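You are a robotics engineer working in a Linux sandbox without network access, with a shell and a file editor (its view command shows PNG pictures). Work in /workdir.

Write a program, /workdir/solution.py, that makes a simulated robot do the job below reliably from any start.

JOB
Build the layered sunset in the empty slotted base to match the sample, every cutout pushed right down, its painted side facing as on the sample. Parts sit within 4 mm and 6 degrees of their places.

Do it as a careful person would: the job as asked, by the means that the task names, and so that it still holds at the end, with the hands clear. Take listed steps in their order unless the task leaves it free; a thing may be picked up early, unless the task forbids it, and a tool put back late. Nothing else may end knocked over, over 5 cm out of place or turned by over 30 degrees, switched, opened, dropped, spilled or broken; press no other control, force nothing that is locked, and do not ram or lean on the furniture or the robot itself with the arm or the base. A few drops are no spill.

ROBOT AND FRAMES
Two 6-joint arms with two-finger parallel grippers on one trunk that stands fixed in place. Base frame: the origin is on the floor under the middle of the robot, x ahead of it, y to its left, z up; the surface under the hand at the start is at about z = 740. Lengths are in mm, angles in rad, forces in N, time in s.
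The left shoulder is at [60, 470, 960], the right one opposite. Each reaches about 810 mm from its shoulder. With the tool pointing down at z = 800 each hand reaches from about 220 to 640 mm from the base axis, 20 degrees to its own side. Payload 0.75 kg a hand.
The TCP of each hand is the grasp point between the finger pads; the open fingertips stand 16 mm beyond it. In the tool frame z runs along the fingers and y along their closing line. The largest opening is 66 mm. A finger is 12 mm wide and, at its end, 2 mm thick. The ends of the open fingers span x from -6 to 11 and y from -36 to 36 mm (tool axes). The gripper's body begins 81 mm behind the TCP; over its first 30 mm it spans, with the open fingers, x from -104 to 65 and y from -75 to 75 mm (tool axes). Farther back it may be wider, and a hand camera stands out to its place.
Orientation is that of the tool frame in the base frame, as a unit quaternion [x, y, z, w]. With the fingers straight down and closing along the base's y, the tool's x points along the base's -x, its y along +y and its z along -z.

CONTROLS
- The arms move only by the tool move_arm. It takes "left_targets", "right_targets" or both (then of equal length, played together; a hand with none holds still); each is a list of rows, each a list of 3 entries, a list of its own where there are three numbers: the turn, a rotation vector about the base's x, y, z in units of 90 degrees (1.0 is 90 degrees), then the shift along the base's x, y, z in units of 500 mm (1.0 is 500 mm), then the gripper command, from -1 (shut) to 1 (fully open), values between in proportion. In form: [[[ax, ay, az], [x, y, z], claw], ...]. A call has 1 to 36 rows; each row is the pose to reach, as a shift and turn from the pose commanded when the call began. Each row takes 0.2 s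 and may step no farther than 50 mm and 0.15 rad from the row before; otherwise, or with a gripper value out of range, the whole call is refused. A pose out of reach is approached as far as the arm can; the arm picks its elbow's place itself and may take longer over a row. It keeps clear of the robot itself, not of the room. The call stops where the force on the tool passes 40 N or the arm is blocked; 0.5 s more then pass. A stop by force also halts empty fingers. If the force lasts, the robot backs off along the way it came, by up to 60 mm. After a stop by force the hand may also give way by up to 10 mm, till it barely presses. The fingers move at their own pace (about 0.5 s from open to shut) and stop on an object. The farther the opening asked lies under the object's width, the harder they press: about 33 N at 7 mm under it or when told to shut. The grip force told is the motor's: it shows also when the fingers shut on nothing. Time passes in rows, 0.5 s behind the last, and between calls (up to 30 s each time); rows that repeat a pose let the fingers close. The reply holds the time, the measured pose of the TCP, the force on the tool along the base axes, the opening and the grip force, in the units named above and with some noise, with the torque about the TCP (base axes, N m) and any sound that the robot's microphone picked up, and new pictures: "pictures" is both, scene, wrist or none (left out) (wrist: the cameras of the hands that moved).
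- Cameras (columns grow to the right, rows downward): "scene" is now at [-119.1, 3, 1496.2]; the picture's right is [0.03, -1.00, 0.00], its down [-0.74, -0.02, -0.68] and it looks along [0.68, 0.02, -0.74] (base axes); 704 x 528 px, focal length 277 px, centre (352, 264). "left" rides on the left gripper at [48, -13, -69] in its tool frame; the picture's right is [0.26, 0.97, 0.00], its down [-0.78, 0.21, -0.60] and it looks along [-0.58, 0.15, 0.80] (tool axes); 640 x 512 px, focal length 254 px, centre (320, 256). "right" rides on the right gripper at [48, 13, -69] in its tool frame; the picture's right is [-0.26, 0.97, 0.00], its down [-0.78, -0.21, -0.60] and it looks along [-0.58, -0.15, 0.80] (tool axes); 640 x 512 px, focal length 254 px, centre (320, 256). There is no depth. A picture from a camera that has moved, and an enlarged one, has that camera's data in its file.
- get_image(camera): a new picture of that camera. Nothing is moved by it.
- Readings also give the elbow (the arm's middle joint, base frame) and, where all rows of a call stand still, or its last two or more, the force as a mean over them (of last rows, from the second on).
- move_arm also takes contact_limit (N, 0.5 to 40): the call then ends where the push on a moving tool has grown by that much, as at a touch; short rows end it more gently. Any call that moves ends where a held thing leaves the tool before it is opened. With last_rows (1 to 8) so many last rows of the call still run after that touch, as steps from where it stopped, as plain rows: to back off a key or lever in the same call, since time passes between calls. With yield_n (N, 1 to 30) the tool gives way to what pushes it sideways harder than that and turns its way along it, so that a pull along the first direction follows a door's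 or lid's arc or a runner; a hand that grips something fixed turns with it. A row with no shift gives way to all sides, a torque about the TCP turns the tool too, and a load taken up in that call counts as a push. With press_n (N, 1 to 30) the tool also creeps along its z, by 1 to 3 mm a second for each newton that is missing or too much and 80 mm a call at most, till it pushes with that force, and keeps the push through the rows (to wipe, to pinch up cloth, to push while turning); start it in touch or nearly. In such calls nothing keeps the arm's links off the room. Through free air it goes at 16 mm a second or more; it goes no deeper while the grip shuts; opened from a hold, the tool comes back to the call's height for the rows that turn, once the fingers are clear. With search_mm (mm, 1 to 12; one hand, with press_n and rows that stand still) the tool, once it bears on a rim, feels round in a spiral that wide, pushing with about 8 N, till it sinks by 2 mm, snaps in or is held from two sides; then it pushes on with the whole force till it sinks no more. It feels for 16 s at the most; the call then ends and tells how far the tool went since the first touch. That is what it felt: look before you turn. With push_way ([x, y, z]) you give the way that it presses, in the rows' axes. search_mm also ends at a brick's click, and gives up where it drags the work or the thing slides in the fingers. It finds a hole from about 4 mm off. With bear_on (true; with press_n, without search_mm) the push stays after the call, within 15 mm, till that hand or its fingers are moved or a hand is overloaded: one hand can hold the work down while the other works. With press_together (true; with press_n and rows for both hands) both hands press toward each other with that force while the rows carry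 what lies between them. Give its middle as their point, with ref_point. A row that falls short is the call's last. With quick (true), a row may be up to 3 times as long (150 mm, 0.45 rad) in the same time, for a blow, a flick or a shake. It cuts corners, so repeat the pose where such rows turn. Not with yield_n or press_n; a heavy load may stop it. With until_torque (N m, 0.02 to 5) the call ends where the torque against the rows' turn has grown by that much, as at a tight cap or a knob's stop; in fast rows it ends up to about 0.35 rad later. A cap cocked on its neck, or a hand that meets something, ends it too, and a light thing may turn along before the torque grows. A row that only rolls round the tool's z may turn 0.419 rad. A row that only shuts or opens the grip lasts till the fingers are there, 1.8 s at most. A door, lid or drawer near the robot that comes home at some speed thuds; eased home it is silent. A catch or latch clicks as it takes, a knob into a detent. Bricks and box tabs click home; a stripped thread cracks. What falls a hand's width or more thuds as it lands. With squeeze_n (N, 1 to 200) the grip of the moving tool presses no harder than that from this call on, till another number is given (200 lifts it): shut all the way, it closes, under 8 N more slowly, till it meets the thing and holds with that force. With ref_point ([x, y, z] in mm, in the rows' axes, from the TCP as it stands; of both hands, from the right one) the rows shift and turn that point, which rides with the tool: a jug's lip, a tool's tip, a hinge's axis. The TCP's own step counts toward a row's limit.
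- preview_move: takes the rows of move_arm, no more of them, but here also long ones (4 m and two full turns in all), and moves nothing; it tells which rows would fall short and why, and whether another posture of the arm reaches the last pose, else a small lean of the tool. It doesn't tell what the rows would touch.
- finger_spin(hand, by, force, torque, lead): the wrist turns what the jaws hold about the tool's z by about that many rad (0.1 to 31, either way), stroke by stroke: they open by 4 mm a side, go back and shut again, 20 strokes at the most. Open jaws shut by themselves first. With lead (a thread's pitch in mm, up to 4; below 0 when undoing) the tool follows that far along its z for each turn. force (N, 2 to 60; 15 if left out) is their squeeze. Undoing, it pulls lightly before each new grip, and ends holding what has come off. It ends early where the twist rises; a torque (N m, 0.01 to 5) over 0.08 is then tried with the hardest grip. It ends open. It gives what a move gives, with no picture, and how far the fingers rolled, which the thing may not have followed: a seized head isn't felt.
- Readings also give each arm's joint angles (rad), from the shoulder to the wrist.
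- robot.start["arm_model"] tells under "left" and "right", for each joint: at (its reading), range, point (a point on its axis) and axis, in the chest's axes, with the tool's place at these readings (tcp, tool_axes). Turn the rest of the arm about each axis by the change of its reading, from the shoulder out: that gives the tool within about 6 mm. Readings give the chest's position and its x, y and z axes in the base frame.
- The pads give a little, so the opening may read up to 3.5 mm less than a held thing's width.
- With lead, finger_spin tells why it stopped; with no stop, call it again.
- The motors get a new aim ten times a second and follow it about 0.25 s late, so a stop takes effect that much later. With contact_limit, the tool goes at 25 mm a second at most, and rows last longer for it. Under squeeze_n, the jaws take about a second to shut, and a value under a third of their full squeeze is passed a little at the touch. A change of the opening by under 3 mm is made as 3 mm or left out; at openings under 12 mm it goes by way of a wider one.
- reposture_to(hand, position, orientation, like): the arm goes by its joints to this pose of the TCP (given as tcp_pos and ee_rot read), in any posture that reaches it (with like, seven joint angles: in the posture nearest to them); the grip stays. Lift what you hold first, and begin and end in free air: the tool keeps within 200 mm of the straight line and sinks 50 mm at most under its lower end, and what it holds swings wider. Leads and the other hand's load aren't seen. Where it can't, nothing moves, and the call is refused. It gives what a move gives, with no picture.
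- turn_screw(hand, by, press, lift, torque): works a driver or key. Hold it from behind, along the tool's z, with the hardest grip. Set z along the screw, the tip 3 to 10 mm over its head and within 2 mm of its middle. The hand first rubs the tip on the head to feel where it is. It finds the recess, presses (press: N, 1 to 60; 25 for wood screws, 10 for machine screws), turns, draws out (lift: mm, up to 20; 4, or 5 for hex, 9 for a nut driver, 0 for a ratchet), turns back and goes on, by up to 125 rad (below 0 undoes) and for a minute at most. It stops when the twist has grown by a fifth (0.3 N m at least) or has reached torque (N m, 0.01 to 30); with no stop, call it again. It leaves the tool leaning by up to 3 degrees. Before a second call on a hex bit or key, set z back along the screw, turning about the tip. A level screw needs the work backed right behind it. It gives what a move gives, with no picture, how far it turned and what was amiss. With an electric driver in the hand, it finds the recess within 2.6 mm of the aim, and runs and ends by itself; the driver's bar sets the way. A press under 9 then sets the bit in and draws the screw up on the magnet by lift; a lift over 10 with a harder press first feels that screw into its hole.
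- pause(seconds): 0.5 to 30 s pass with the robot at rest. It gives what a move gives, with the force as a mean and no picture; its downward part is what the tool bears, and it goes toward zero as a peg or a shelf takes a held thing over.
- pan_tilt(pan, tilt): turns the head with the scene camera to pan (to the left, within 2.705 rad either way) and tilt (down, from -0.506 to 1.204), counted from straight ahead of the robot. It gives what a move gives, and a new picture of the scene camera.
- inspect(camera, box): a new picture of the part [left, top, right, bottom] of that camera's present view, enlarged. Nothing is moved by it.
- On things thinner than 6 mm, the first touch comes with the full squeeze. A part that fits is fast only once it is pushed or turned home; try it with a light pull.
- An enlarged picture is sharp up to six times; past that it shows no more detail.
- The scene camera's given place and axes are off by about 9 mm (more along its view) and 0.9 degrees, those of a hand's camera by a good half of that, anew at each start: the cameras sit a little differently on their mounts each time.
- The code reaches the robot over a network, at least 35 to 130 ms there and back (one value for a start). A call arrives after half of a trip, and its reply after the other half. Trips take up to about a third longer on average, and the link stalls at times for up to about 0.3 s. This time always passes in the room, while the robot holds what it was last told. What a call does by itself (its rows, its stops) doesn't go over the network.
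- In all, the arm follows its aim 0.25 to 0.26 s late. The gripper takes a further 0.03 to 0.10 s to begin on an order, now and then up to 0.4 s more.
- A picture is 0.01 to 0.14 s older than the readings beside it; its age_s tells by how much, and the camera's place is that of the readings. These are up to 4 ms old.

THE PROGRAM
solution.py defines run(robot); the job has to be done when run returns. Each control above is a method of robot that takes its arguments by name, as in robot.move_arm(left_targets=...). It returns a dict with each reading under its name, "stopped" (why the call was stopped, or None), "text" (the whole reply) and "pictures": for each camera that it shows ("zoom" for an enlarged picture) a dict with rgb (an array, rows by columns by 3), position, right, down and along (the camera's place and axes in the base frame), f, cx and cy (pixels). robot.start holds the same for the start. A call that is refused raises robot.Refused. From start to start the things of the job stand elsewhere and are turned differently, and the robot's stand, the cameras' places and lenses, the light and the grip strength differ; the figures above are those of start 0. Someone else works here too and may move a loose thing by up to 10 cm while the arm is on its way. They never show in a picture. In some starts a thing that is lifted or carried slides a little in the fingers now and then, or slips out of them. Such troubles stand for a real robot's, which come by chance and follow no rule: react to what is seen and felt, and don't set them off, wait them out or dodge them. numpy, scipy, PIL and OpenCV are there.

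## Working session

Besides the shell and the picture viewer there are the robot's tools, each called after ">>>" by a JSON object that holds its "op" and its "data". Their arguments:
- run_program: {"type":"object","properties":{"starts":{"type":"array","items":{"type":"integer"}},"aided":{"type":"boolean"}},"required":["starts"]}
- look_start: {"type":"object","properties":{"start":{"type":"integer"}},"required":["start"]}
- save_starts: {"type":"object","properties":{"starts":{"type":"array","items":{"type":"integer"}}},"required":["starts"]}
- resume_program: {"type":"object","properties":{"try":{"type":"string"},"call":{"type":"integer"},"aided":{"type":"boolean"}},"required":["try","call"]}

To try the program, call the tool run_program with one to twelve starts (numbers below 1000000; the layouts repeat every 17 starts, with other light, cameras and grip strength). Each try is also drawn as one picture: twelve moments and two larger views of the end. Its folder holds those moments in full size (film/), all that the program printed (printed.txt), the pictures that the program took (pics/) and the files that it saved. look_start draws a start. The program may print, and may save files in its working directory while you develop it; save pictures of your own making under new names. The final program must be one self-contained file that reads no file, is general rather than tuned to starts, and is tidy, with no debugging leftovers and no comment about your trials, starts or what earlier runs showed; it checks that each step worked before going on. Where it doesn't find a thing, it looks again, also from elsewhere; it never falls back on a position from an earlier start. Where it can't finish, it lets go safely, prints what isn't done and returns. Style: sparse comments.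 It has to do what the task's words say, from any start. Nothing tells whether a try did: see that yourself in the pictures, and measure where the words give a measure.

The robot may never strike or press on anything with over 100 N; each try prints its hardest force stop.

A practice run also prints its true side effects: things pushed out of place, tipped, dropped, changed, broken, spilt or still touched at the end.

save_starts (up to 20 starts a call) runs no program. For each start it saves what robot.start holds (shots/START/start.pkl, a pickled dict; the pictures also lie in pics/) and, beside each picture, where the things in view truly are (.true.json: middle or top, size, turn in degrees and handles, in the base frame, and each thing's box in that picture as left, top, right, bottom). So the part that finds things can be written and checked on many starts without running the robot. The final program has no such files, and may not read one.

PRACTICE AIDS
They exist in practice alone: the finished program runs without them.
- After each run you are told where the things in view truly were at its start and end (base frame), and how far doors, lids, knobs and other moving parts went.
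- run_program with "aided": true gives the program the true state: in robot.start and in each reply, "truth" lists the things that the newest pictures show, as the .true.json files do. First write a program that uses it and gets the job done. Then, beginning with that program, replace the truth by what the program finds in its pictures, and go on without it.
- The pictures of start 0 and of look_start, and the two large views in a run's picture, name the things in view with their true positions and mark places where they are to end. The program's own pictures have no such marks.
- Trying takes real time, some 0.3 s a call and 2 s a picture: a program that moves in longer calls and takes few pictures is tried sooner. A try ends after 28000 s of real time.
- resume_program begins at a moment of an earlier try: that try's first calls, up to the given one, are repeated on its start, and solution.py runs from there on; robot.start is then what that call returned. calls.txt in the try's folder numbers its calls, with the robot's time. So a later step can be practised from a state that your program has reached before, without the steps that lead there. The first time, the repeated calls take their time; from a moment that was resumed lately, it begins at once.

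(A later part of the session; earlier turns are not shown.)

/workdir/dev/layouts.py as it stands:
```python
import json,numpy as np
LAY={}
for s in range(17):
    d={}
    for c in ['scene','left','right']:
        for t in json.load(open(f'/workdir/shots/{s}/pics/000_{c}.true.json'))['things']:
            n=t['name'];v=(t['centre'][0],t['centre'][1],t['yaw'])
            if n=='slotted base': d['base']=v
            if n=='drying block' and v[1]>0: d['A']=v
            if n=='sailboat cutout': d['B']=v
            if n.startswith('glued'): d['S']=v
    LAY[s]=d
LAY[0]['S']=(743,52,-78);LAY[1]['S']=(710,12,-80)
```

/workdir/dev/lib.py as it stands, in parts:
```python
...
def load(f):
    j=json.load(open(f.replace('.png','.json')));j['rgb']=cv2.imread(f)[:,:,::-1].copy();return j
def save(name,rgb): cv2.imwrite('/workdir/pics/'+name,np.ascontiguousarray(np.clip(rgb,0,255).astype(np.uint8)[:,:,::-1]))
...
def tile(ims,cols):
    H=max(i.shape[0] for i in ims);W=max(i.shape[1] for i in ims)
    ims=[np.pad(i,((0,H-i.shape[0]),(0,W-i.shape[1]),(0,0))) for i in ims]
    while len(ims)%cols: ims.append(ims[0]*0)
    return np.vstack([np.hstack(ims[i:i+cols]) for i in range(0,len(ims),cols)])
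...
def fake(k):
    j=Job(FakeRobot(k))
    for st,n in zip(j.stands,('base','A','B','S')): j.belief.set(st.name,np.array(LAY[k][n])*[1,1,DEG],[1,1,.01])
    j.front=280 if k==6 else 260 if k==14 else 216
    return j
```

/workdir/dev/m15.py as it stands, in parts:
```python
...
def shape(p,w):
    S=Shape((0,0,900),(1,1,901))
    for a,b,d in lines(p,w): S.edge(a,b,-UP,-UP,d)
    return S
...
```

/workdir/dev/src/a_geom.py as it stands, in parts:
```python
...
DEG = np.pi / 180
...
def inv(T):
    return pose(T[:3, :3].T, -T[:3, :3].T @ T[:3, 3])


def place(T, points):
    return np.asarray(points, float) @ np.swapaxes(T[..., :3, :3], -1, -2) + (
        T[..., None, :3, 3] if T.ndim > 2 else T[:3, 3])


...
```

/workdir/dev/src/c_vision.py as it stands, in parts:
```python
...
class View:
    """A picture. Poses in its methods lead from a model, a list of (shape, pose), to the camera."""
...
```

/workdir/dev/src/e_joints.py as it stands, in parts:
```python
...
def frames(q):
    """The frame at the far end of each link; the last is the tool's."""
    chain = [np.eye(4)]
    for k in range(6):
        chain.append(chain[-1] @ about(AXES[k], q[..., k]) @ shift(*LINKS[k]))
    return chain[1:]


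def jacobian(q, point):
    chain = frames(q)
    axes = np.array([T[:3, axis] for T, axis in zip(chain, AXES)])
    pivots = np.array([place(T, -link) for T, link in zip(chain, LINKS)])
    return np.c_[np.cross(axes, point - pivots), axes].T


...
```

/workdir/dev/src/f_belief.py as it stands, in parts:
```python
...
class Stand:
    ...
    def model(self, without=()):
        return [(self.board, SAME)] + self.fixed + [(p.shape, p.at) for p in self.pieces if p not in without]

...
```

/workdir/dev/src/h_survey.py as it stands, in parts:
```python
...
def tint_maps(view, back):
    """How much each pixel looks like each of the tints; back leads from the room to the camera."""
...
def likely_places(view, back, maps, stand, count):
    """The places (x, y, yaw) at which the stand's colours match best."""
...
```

```bash
cd /workdir; cat runs/018_start8/log.txt | cut -c1-170; grep -E "INSERT|HOVER|TAB \[|TROUBLE|SOUND" runs/018_start4/log.txt | cut -c1-130 | head -130
```

```text
  #1 l n13 miss [-0.3 -1.3  5.4] [ 14  -6 -15 -19   9   6] [ 1 -1  1  0  1  1] 
  #2 r n14 miss [-4.9  1.1  9.9] [-12 -10 -27  16  35 -10] [-1 -1  1  0  1 -1] 
SURVEY [('base', array([518.7, -14.8,  91.6])), ('block 1', array([495.8, 297.1, -87.4])), ('block 2', array([ 403.5, -357.1,  -72.5])), ('sample', array([449.5, -25.3,  
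  #4 l n17 miss [ -3.9   2.5 -13.8] [  3  21   9 -13   9  20] [-1  1 -1  1 -1  1] 
  #5 l n16 miss [ 3.3 -0.1  0.8] [  1   7 -13   8   6  -7] [ 1 -1  1  1 -1 -1] 
  #6 l n10 miss [0.3 1.6 3. ] [ 7 -5 -4 -6  7  8] [ 1 -1  1 -1 -1  1] 
  #7 l n16 miss [-1.1 -1.8 -3.1] [-4  4  6 -2 -7 -3] [-1  1  1  1 -1  1] 
FINGERS 0.79 [-4.2  0.4  4.2  0.2 -0.2 -0.1]
   #7 sight base 0.39 n203 [-18.   13.9  -0.7   0.1  -0.    4. ]
   #7 sight base none
   #7 sight block 1 0.96 n772 [ 6.5  0.  -0.4 -2.  -2.5 -0.8]
   #7 sight block 1 0.94 n733 [-0.8  1.4  0.3  0.2 -0.2 -0. ]
  #8 l n13 miss [-2.5 -0.3  2.1] [ -4 -11   0   2   5  -5] [ 1 -1  1 -1  1 -1] 
  #9 r n16 miss [  1.5  -6.3 -25.2] [ -6  25  37 -10 -30  -6] [ 1  1 -1 -1 -1  1] 
  #10 r n20 miss [ 1.9 -0.5  0.7] [ -9   0  -1  14  -3 -18] [ 1 -1  1  1 -1 -1] 
  #11 r n10 miss [ 5.3 -2.3  2.6] [-12   7 -14  -1   0  -2] [-1 -1  1 -1 -1  1] 
  #12 r n16 miss [-2.4  3.5 -1.1] [ 6 -2  6 12 -3  4] [-1 -1  1  1 -1  1] 
FINGERS 0.87 [-3.4  0.5 -2.8 -0.1 -0.2 -0.5]
   #12 sight base none
   #12 sight base none
   #12 sight block 2 0.94 n629 [ 8.7  2.5 -3.  -1.7 -0.7  1. ]
   #12 sight block 2 0.93 n583 [-3.6 -0.7 -0.1 -0.3 -0.   0.1]
TROUBLE #12 a cutout or its slot is out of reach
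  #13 r n11 miss [ 0.6 -0.3 -1.8] [ 7  3  4 -8 -4  5] [-1 -1 -1 -1  1 -1] 
SURVEY [('base', array([528., -14.,  90.])), ('block 1', array([506.3, 303.7, -87.8])), ('block 2', array([ 414.4, -350.8,  -72.4])), ('sample', array([459.8, -19.3,  91.
 INSERT short pine D 480
   #20 TAB [[-0.9, 1.4, 19.3]] [ 0.4 -0.   0. ] w 5.1 F [0.3, 1.1, 2.2]
    HOVER [[-0.8, -0.2, 4.1]]
   #22 TAB [[-0.2, 0.2, -6.7]] [ 0.2  0.2 -0.3] w 5.1 F [-0.2, -0.9, 2.1]
   #23 TAB [[0.7, -0.1, -13.3]] [-0.1  0.2 -0.4] w 5.1 F [-3.6, 4.8, 8.2]
 INSERT hill D 524
   #33 TAB [[-4.2, -0.2, 19.9], [-4.2, -0.2, 20.0]] [ 0.4 -0.1  0. ] w 4.8 F [0.2, -0.5, 1.4]
    HOVER [[-0.4, -1.2, 4.0], [-0.4, -1.0, 3.6]]
    HOVER [[1.2, 0.8, 5.1], [1.2, 0.6, 5.3]]
   #37 TAB [[-0.5, 0.4, -5.1], [-0.5, 0.1, -5.0]] [-0.1 -0.  -0.3] w 4.8 F [0.0, -0.9, 2.1]
   #38 TAB [[0.7, 0.0, -13.4], [0.7, -0.1, -13.0]] [ 0.1 -0.5 -0.1] w 4.8 F [0.9, -2.5, 10.7]
 INSERT mountain D 551
   #49 TAB [[-0.1, -1.3, 21.3], [-0.1, -2.2, 20.5]] [-0.2  0.5 -0.5] w 4.8 F [1.6, 1.1, 0.7]
    HOVER [[-0.6, 0.5, 3.6], [-0.6, 0.2, 3.7]]
   #51 TAB [[-1.2, -0.3, 1.9], [-1.2, -0.7, 1.6]] [ 0.6  0.2 -0.2] w 4.8 F [-0.7, -0.3, 10.2]
   #52 TAB [[-5.5, -5.0, 2.4], [-5.5, -4.3, 1.7]] [-0.1  0.4  0.5] w 5.1 F [-1.7, 3.0, 10.7]
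   #53 TAB [[-1.4, 0.3, 12.6], [-1.4, 0.2, 12.9]] [-1.1 -0.1 -0.1] w 4.8 F [3.4, 8.5, -2.3]
    HOVER [[0.6, 1.8, 4.6], [0.6, 1.6, 4.5]]
    HOVER [[1.2, -1.5, 5.2], [1.2, -0.9, 5.3]]
    HOVER [[0.5, -0.2, 4.0], [0.5, -0.4, 4.0]]
   #59 TAB [[-0.4, -2.2, 2.2], [-0.4, -2.0, 1.7]] [0.5 0.3 0.1] w 4.8 F [-1.9, -3.2, 9.8]
   #60 TAB [[-1.7, -10.4, 2.7], [-1.7, -9.1, 1.8]] [-1.2  0.5  0.7] w 5.1 F [-0.1, 1.3, 10.7]
   #61 TAB [[0.6, -2.9, 16.0], [0.6, -2.8, 15.8]] [-1.6  0.1  0.1] w 4.8 F [2.0, 8.5, -1.9]
    HOVER [[-0.8, 1.3, 3.5], [-0.8, 1.5, 3.6]]
    HOVER [[-0.6, -1.7, 5.8], [-0.6, -1.6, 6.2]]
    HOVER [[-0.5, -0.1, 4.2], [-0.5, -0.3, 3.9]]
   #67 TAB [[-0.8, -2.4, 2.5], [-0.8, -1.7, 1.7]] [0.7 0.4 0.4] w 5.1 F [-0.1, 1.1, 12.9]
   #68 TAB [[-1.8, -11.3, 2.6], [-1.8, -10.1, 1.8]] [-2.9  0.4  0.7] w 4.8 F [0.5, 3.7, -0.1]
   #69 TAB [[-0.0, 1.1, 16.0], [-0.0, 1.3, 16.3]] [-0.3 -0.1  0.1] w 4.8 F [-0.9, -1.0, -3.2]
    HOVER [[-1.1, -1.2, 4.3], [-1.1, -1.2, 4.2]]
    HOVER [[0.9, -0.3, 3.2], [0.9, -0.1, 3.5]]
   #73 TAB [[0.3, -2.5, 2.2], [0.3, -2.1, 1.7]] [0.3 0.3 0.2] w 4.8 F [-0.7, -3.0, 9.5]
   #74 TAB [[-1.0, -10.3, 2.7], [-1.0, -9.2, 1.8]] [-0.9  0.5  0.6] w 5.1 F [-0.1, 1.2, 10.6]
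   #75 TAB [[0.4, -3.1, 16.5], [0.4, -2.6, 16.2]] [-1.3  0.2  0.3] w 4.8 F [3.2, 8.4, -3.0]
    HOVER [[0.2, 2.1, 3.2], [0.2, 1.6, 3.5]]
    HOVER [[0.4, -1.2, 4.3], [0.4, -1.0, 4.2]]
    HOVER [[0.6, -1.3, 4.5], [0.6, -1.2, 4.6]]
   #82 TAB [[0.0, -1.5, 2.1], [-0.0, -1.0, 0.5]] [0.3 0.9 0.3] w 4.8 F [-1.9, -1.4, 9.6]
   #83 TAB [[-1.1, -2.7, 4.3], [-1.1, -1.2, 1.1]] [4.  1.9 0.8] w 5.7 F [-3.0, -2.5, 13.3]
   #84 TAB [[-0.4, -4.3, 15.1], [-0.5, -4.7, 16.2]] [-5.3 -0.6 -0.2] w 4.8 F [2.6, 7.3, -1.4]
    HOVER [[0.2, 1.9, 2.6], [0.2, 1.9, 2.2]]
    HOVER [[-0.0, -0.4, 3.8], [-0.0, -0.5, 4.2]]
   #88 TAB [[-0.8, -1.8, 2.0], [-0.8, -2.3, 1.6]] [ 0.1  0.2 -0.3] w 4.8 F [-2.2, -2.2, 10.2]
   #89 TAB [[-2.9, -11.4, 2.5], [-2.9, -9.8, 1.7]] [-1.7  0.4  0.9] w 4.8 F [-0.7, 3.1, 10.4]
   #90 TAB [[-1.1, 1.5, 13.9], [-1.1, 1.4, 13.9]] [-0.5 -0.  -0.1] w 4.8 F [1.9, 6.1, -3.7]
    HOVER [[-0.7, -1.0, 5.0], [-0.7, -0.9, 4.4]]
    HOVER [[0.9, 1.0, 1.5], [0.9, 1.4, 1.7]]
    HOVER [[0.4, -1.1, 4.2], [0.4, -0.9, 4.7]]
   #97 TAB [[1.5, 0.5, -5.7], [1.4, 0.1, -6.3]] [ 0.   0.3 -0.3] w 4.8 F [-0.9, -1.2, 0.9]
   #98 TAB [[1.5, 0.8, -11.5], [1.5, 0.0, -12.3]] [ 0.1  0.4 -0.4] w 4.8 F [-4.4, -7.5, 8.3]
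   #99 TAB [[1.5, 0.8, -11.4], [1.5, 0.0, -12.3]] [ 0.2  0.5 -0.4] w 4.8 F [-2.5, -3.7, 11.9]
   #100 TAB [[1.8, 1.0, -12.0], [1.8, 0.1, -12.4]] [ 0.1  0.2 -0.5] w 4.8 F [-0.9, 0.7, 18.0]
 INSERT sun D 532
   #110 TAB [[-0.3, -1.1, 19.1]] [-0.4 -0.   0. ] w 4.8 F [0.0, 0.6, 1.6]
    HOVER [[-0.5, -0.2, 3.8]]
   #112 TAB [[0.3, 0.2, -5.9]] [ 0.  -0.2 -0.1] w 4.8 F [-0.2, 0.9, 1.4]
   #113 TAB [[0.8, 0.2, -13.3]] [0.2 0.3 0.1] w 4.8 F [0.3, 1.4, 10.0]
 INSERT cloud D 518
   #123 TAB [[0.6, -1.6, 19.8]] [-0.1 -0.4 -0.3] w 5.4 F [0.3, 0.9, 1.8]
    HOVER [[-0.9, 1.1, 1.5]]
    HOVER [[0.4, 0.1, 4.2]]
   #127 TAB [[0.3, -0.3, -6.4]] [ 0.5 -0.2  0.2] w 5.4 F [0.6, 0.7, 1.3]
   #128 TAB [[0.6, 0.1, -13.1]] [0.7 0.2 0. ] w 5.4 F [0.2, 2.9, 11.3]
 INSERT wave D 588
   #138 TAB [[-1.2, 0.1, 19.2], [-1.2, 0.2, 19.0]] [-0.2  0.2  0.1] w 5.1 F [-0.1, -1.0, 1.3]
    HOVER [[-0.7, 0.9, 4.1], [-0.7, 0.6, 4.1]]
   #140 TAB [[0.6, -0.5, -6.9], [0.6, -0.3, -7.0]] [-0.1  0.1  0.1] w 5.1 F [0.2, 1.3, 2.3]
   #141 TAB [[0.7, 0.4, -14.5], [0.7, 0.4, -14.4]] [ 0.3 -0.1  0. ] w 5.1 F [-2.6, -7.7, 7.9]
 INSERT sailboat D 564
   #152 TAB [[-2.1, -0.7, 18.5]] [-0.2  0.4  0.1] w 5.4 F [0.5, 1.7, 2.2]
    HOVER [[-0.8, 2.4, 3.1]]
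    HOVER [[0.0, -0.9, 5.3]]
   #156 TAB [[0.3, -0.4, -7.1]] [0.1 0.1 0.3] w 5.4 F [-0.2, 1.3, 1.4]
   #157 TAB [[1.4, -0.3, -13.8]] [-0.3  0.   0.1] w 5.4 F [0.4, 0.6, 7.9]
 INSERT lighthouse D 448
   #168 TAB [[-0.3, 0.5, 19.3]] [ 0.1 -0.1 -0.2] w 5.1 F [0.9, -0.1, 1.6]
    HOVER [[0.2, 0.8, 3.4]]
   #170 TAB [[-0.6, -0.1, -6.4]] [-0.1 -0.1  0. ] w 5.1 F [-0.4, -0.8, 1.2]
   #171 TAB [[-0.4, -0.3, -12.8]] [ 0.1 -0.2 -0.4] w 5.1 F [-0.1, 1.3, 9.0]
 INSERT cloud D 523
   #182 TAB [[-1.4, 0.5, 19.0]] [-0.1  0.1 -0.2] w 5.4 F [0.1, -1.0, 2.2]
    HOVER [[-0.6, -1.3, 3.7]]
    HOVER [[-0.3, 1.5, 6.0]]
    HOVER [[0.4, -0.6, 5.2]]
   #188 TAB [[0.0, 0.3, -6.3]] [-0.3 -0.  -0.1] w 5.4 F [0.4, 0.2, 2.0]
   #189 TAB [[0.4, -0.1, -13.4]] [-0.2  0.3 -0.2] w 5.4 F [0.4, -3.4, 11.4]
 INSERT sky D 524
   #199 TAB [[0.2, -2.1, 15.7], [0.2, -2.1, 16.0]] [ 0.2 -0.1  0. ] w 5.4 F [1.0, -1.4, 0.4]
    HOVER [[-0.8, -4.4, 3.3], [-0.8, -3.0, 3.5]]
    HOVER [[-0.6, 3.9, 5.5], [-0.6, 2.7, 5.1]]
    HOVER [[0.4, 1.4, 5.2], [0.4, 1.5, 5.3]]
   #206 TAB [[0.5, 0.2, -5.3], [0.5, 0.4, -5.5]] [-0.2  0.   0.1] w 5.4 F [0.5, 0.2, 0.0]
   #207 TAB [[1.1, -0.4, -13.9], [1.1, -0.1, -13.4]] [-0.2 -0.2  0.1] w 5.4 F [-0.6, -0.3, 8.5]
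 INSERT tall pine D 497
   #217 TAB [[-0.8, 0.2, 18.4]] [ 0.  -0.1 -0.2] w 5.1 F [0.0, -0.4, 1.3]
    HOVER [[-0.2, -0.7, 3.6]]
   #219 TAB [[0.3, 0.3, -6.6]] [-0.3 -0.1 -0.2] w 5.1 F [-3.7, 4.8, 0.6]
   #220 TAB [[0.4, -0.1, -13.8]] [-0.  -0.3 -0.1] w 5.1 F [2.3, -1.6, 11.2]
```

View /workdir/runs/018_start4/film.png

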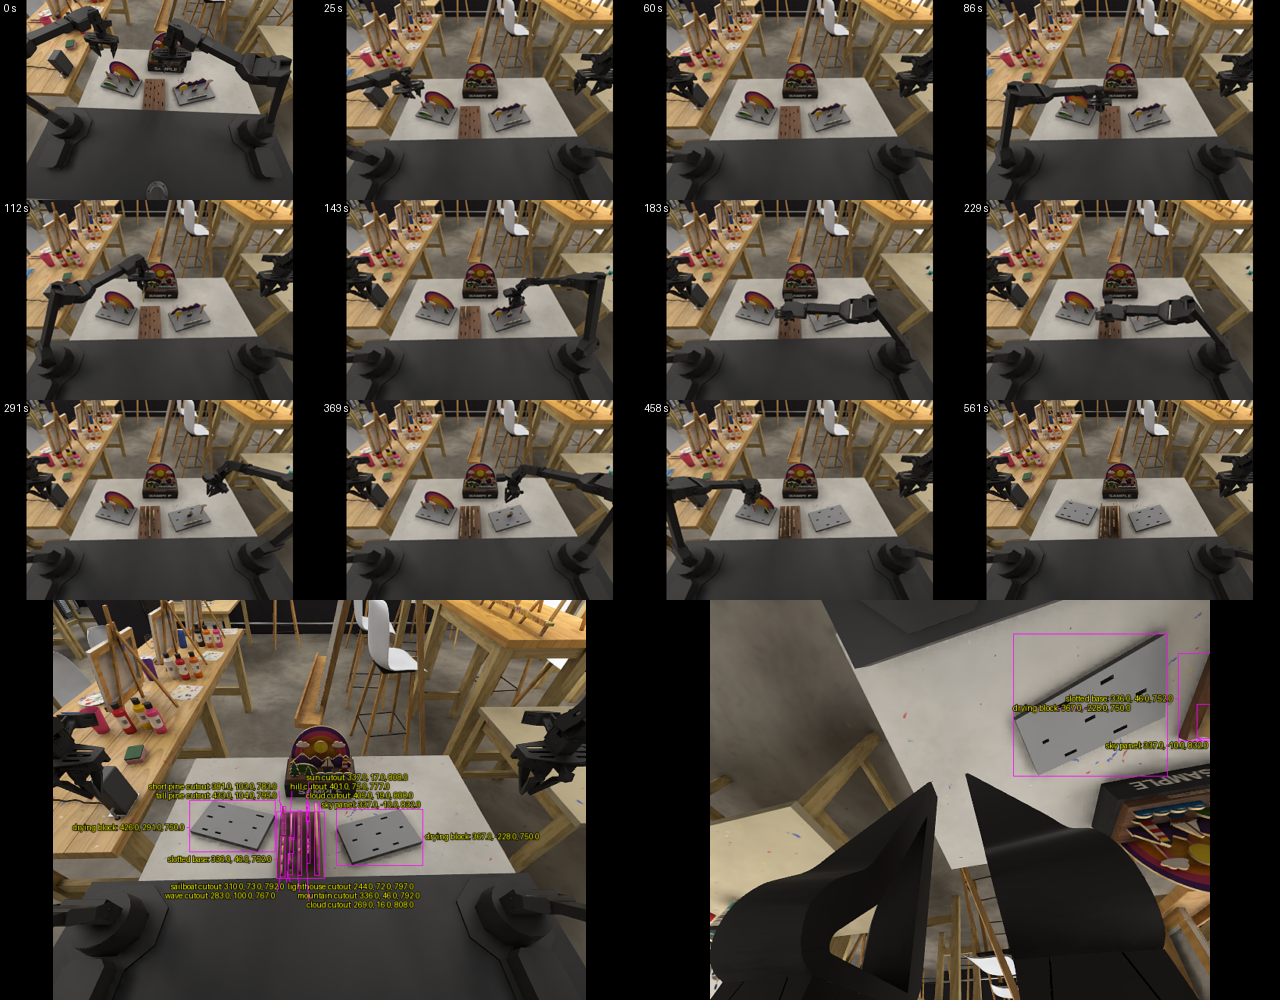

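```bash
cd /workdir; ls runs/018_start8/pics | head -20; cat dev/mont.py; python3 dev/mont.py a.png 2 1 runs/018_start4/o100r.jpg runs/018_start8/pics/003_scene.png; grep -n -B12 -A6 "INSERT mountain" runs/018_start4/log.txt | cut -c1-140; grep -E "piece" runs/018_start4/log.txt | awk '{k=$3$4; if ($3!="short" && $3!="tall") k=$3; last[k]=$0} END {for (k in last) print last[k]}'
```

```text
000_left.json
000_left.png
000_right.json
000_right.png
000_scene.json
000_scene.png
004_scene.json
004_scene.png
005_left.json
005_left.png
007_left.json
007_left.png
008_left.json
008_left.png
010_left.json
010_left.png
013_right.json
013_right.png
014_right.json
014_right.png
import sys,cv2,numpy as np
out=sys.argv[1];cols=int(sys.argv[2]);sc=float(sys.argv[3]);fs=sys.argv[4:]
ims=[]
for f in fs:
    im=cv2.imread(f);im=cv2.resize(im,(int(640*sc),int(512*sc)),interpolation=cv2.INTER_AREA)
    cv2.putText(im,f.split('/')[-1][:-4],(4,14),0,.5,(0,255,255),1);ims.append(im)
while len(ims)%cols: ims.append(ims[0]*0)
cv2.imwrite('/workdir/pics/'+out,np.vstack([np.hstack(ims[i:i+cols]) for i in range(0,len(ims),cols)]))
92-   #41 piece hill 0.96 n120 [ 0.2  0.2  1.3 -0.  -0.9 -0. ]
93-  #42 l n24 miss [ 0.9 -0.7  1.7] [-6 -1 -5  2 -1 -6] [ 1 -1  1 -1  1  1] 
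94-FETCH mountain right hold [30.  0. 34.] z [-0.29, 0.0, -0.96] D 434 cpu 23
95-  #43 r n18 miss [ 1.  -2.9 -1.6] [-5 -2  8 -5 -8 -5] [ 1  1 -1  1 -1 -1] 
96-   #43 sight block 2 0.88 n558 [ 1.3 -0.5 -1.4  0.3  0.   0. ]
97-  #44 r n7 miss [-0.3  0.8  0.3] [  3  -2   1  -1  -2 -10] [ 1  1  1  1 -1 -1] 
98-   #44 sight block 2 0.90 n637 [ 0.  -0.3 -0.4  0.   0.1 -0. ]
99-  #45 r n5 miss [ 0.6 -0.7 -0.3] [-1  1  0 -2 -1  1] [-1  1  1  1 -1 -1] 
100-   #45 sight block 2 0.90 n651 [ 0.1  0.3 -0.   0.   0.1 -0. ]
101-   #46 piece mountain 0.96 n129 [ 0.3 -0.1  0.3  0.1 -0.  -0.4]
102-   #46 TAB  w 4.8 F [1.5, 0.3, 3.4]
103-  #47 r n6 miss [-1.   0.6 -2.7] [ 5 10 -8 -8  8 16] [-1 -1 -1 -1  1  1] 
104: INSERT mountain D 551
105-  #48 r n34 miss [-2.3  0.9 -0.7] [ 1 -4  7 10 -5 -7] [ 1  1 -1 -1  1  1] 
106-   #48 sight base 0.90 n235 [-0.2  0.4 -0.1  0.  -0.1 -0.1]
107-  #49 r n9 miss [0.7 1.9 1.8] [ 1  0 -5 -5 -2  6] [ 1  1  1 -1 -1  1] 
108-   #49 sight base 0.93 n374 [ 0.2 -0.1 -0.1  0.1 -0.  -0. ]
109-   #49 piece mountain 0.92 n171 [ 0.8 -0.2  0.9  0.3  0.  -0.5]
110-   #49 TAB [[-0.1, -1.3, 21.3], [-0.1, -2.2, 20.5]] [-0.2  0.5 -0.5] w 4.8 F [1.6, 1.1, 0.7]
   #223 piece tall pine 0.77 n108 [ 0.3 -0.1  0.7  0.1  0.1  0.2]
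   #160 piece sailboat 0.84 n142 [ 0.5 -0.1  0.5 -0.   0.3  0. ]
   #103 piece mountain 0.96 n184 [ 1.3 -0.4  1.9 -0.2 -0.7 -0.2]
   #26 piece short pine 0.76 n76 [ 0.2  0.2  0.2 -0.  -0.1 -0.4]
   #174 piece lighthouse 0.93 n99 [-0.5 -0.   0.3  0.1 -0.4 -0.2]
   #116 piece sun 0.92 n132 [ 0.5 -0.1  0.7  0.1  0.   0.1]
   #210 piece sky 0.98 n165 [ 0.2  0.2  1.2 -0.  -0.6  0.1]
   #192 piece cloud 0.88 n159 [ 0.3  0.1  0.2  0.  -0.  -0.1]
   #41 piece hill 0.96 n120 [ 0.2  0.2  1.3 -0.  -0.9 -0. ]
   #144 piece wave 0.94 n73 [ 0.5 -0.  -0.1  0.6 -0.1 -0.2][ WARN:0@0.029] global loadsave.cpp:275 findDecoder imread_('runs/018_start8/pics/003_scene.png'): can't open/read file: check file path/integrity
Traceback (most recent call last):
  File "/workdir/dev/mont.py", line 5, in <module>
    im=cv2.imread(f);im=cv2.resize(im,(int(640*sc),int(512*sc)),interpolation=cv2.INTER_AREA)
                        ~~~~~~~~~~^^^^^^^^^^^^^^^^^^^^^^^^^^^^^^^^^^^^^^^^^^^^^^^^^^^^^^^^^^^
cv2.error: OpenCV(4.12.0) /io/opencv/modules/imgproc/src/resize.cpp:4208: error: (-215:Assertion failed) !ssize.empty() in function 'resize'
```

View /workdir/pics/a.png

```text
The path /workdir/pics/a.png does not exist. Please provide a valid path.
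```

```bash
cd /workdir; python3 dev/mont.py a.png 2 1 runs/018_start4/o100r.jpg runs/018_start8/pics/004_scene.png runs/018_start4/o103r.jpg runs/018_start4/o041l.jpg; head -5 runs/018_start4/calls.txt; ls runs/018_start4/pics | sed -n 7,30p | tr '\n' ' '
```

```text
1 3.0 s move_arm
2 7.4 s move_arm
3 8.6 s pan_tilt
4 18.4 s move_arm
5 22.4 s move_arm
004_scene.json 004_scene.png 005_left.json 005_left.png 007_left.json 007_left.png 008_left.json 008_left.png 010_left.json 010_left.png 013_right.json 013_right.png 015_right.json 015_right.png 016_right.json 016_right.png 018_right.json 018_right.png 021_left.json 021_left.png 022_left.json 022_left.png 024_left.json 024_left.png 
```

View /workdir/pics/a.png

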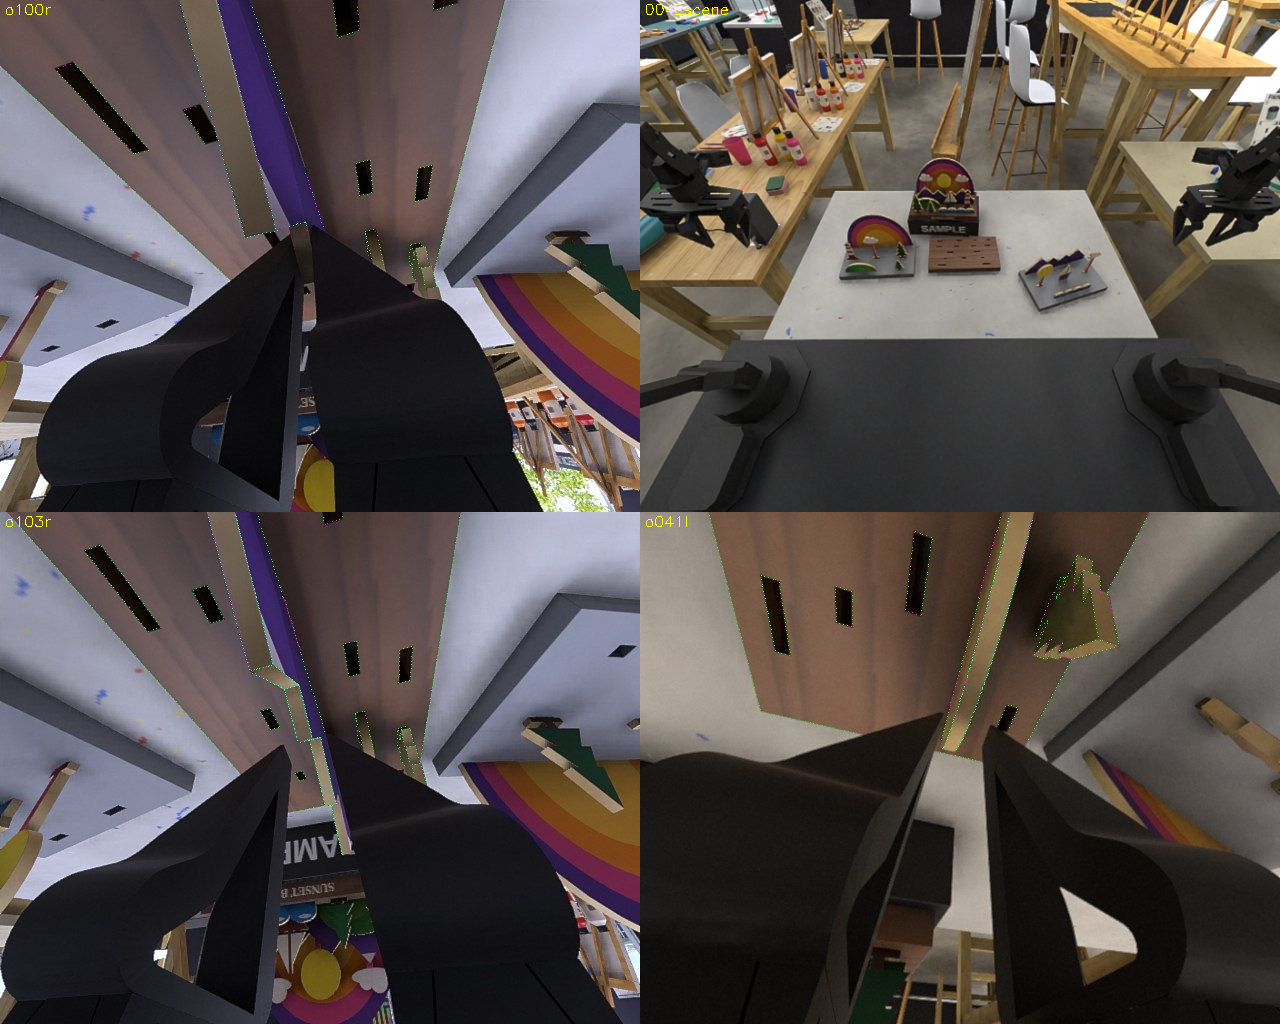

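```bash
cd /workdir/dev; cat > m27.py <<'E'
from lib import *
D=pickle.load(open(sys.argv[1],'rb'))
for name in('left','right'):
    R=[d for d in D if d[1]==name]
    dq=np.array([d[2]-d[3] for d in R]);tau=np.array([jacobian(d[3],frames(d[3])[-1][:3,3]).T@np.r_[d[5],np.array(d[6])*1000] for d in R])
    G=np.array([jacobian(d[3],frames(d[3])[-1][:3,3])[2] for d in R]);lean=np.array([d[4] for d in R])
    for k in range(6):
        A=np.c_[-tau[:,k],G[:,k]/400,np.ones(len(R)),lean[:,k]]
        c=np.linalg.lstsq(A,dq[:,k],rcond=None)[0];r=dq[:,k]-A@c
        print(name,k,'K %.0f'%(1/c[0]/1000),(c[1:]*1000).round(1),'res %.1f of %.1f mrad'%(r.std()*1e3,dq[:,k].std()*1e3),'tau sd %.0f'%tau[:,k].std())
E
python3 m27.py ../runs/018_start4/moves.pkl; cat m23.py
cat > m28.py <<'E'
from lib import *
j=fake(8);view=View(load('/workdir/runs/018_start8/pics/004_scene.png'))
back=inv(view.camera);maps=tint_maps(view,back);del j.belief.index['sample']
s=j.sample
probes = [(*place(M, c[:3]), c[3]) for shape, M in s.model() for c in shape.colours]
print(np.array(likely_places(view,back,maps,s,8))/[1,1,DEG])
save('a.png',tile([cv2.resize(np.dstack([m[150:330,200:500]]*3)*255,None,fx=1.3,fy=1.3) for m in maps]+[cv2.resize(view.rgb[150:330,200:500],None,fx=1.3,fy=1.3)],3))
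E
python3 m28.py
```

```text
left 0 K -810 [0.  3.  5.7] res 6.0 of 8.1 mrad tau sd 298
left 1 K 338 [6.5 2.4 9. ] res 7.1 of 13.2 mrad tau sd 1545
left 2 K -13156 [68.2 40.3  5.6] res 13.1 of 15.7 mrad tau sd 1174
left 3 K 283 [-103.1   -6.2    1.6] res 12.3 of 14.1 mrad tau sd 154
left 4 K 722 [-217.8  -10.     2.8] res 14.9 of 18.1 mrad tau sd 572
left 5 K 37 [-0.   6.8  0.9] res 13.1 of 13.3 mrad tau sd 56
right 0 K 213 [-0.   2.3  3.1] res 6.2 of 7.5 mrad tau sd 415
right 1 K 388 [-15.4 -14.1  12.2] res 7.1 of 18.1 mrad tau sd 2341
right 2 K 552 [177.4 111.4   2.3] res 20.6 of 25.7 mrad tau sd 1511
right 3 K 55 [2.6 2.8 2.6] res 9.2 of 10.1 mrad tau sd 218
right 4 K -240 [-477.   -19.7    1.4] res 24.6 of 31.5 mrad tau sd 718
right 5 K -62 [ 0.  -0.7  5.4] res 8.9 of 10.1 mrad tau sd 59
from lib import *
ims=[]
for d in sorted(glob.glob('../runs/00[45]_start*')):
    s=int(d.split('start')[1])%17;v=View(load(d+'/pics/002_scene.png'));t=time.time()
    B=Belief();B.set('scene',0,[8,8,14,.014,.014,.014]);back=lambda:inv(v.camera@twist(B['scene']))
    S=[Stand('base',BASE,B),Stand('A',BLOCKS[0],B),Stand('B',BLOCKS[1],B),Stand('S',PLINTH,B,[(BASE,shift(0,0,24))]+moved(shift(0,0,24),stand(DESIGN)))]
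    for st,r in zip(S[1:],RACKS):
        for k,x,y in r: Piece(k,st,shift(x,y,0))
    maps=tint_maps(v,back());out=[]
    for st in S:
        where=lambda:back()@st.pose();F=[]
        for p in likely_places(v,back(),maps,st,4):
            B.set(st.name,p,[12,12,.07]);others=moved(inv(st.pose()),[i for o in S if o is not st for i in o.items()])
            F.append((B.match(v,where,st.model(),others),p))
        i=int(np.argmax([f.score for f,p in F]));f,p=F[i]
        B.set(st.name,p,[12,12,.07]);B.absorb(where,f)
        e=B[st.name]/[1,1,DEG]-LAY[s].get(st.name,(0,0,0));e[2]=(e[2]+180)%360-180
        out.append('%s%d %s %s'%(st.name,i,' '.join('%2d'%(100*f.share) for f,p in F),e.round().astype(int).tolist()))
    print(s,' | '.join(out),table_front(v,back(),maps,[i for o in S for i in o.items()]),'%.1fs'%(time.time()-t))
[[472.  -28.   90. ]
 [472.  -28.  -90. ]
 [472.  -14.   67.5]
 [444.    0.   90. ]
 [472.  -28.  112.5]
 [444.    0.  -90. ]
 [472.  -28.  -67.5]
 [738.   70.  -90. ]]
```

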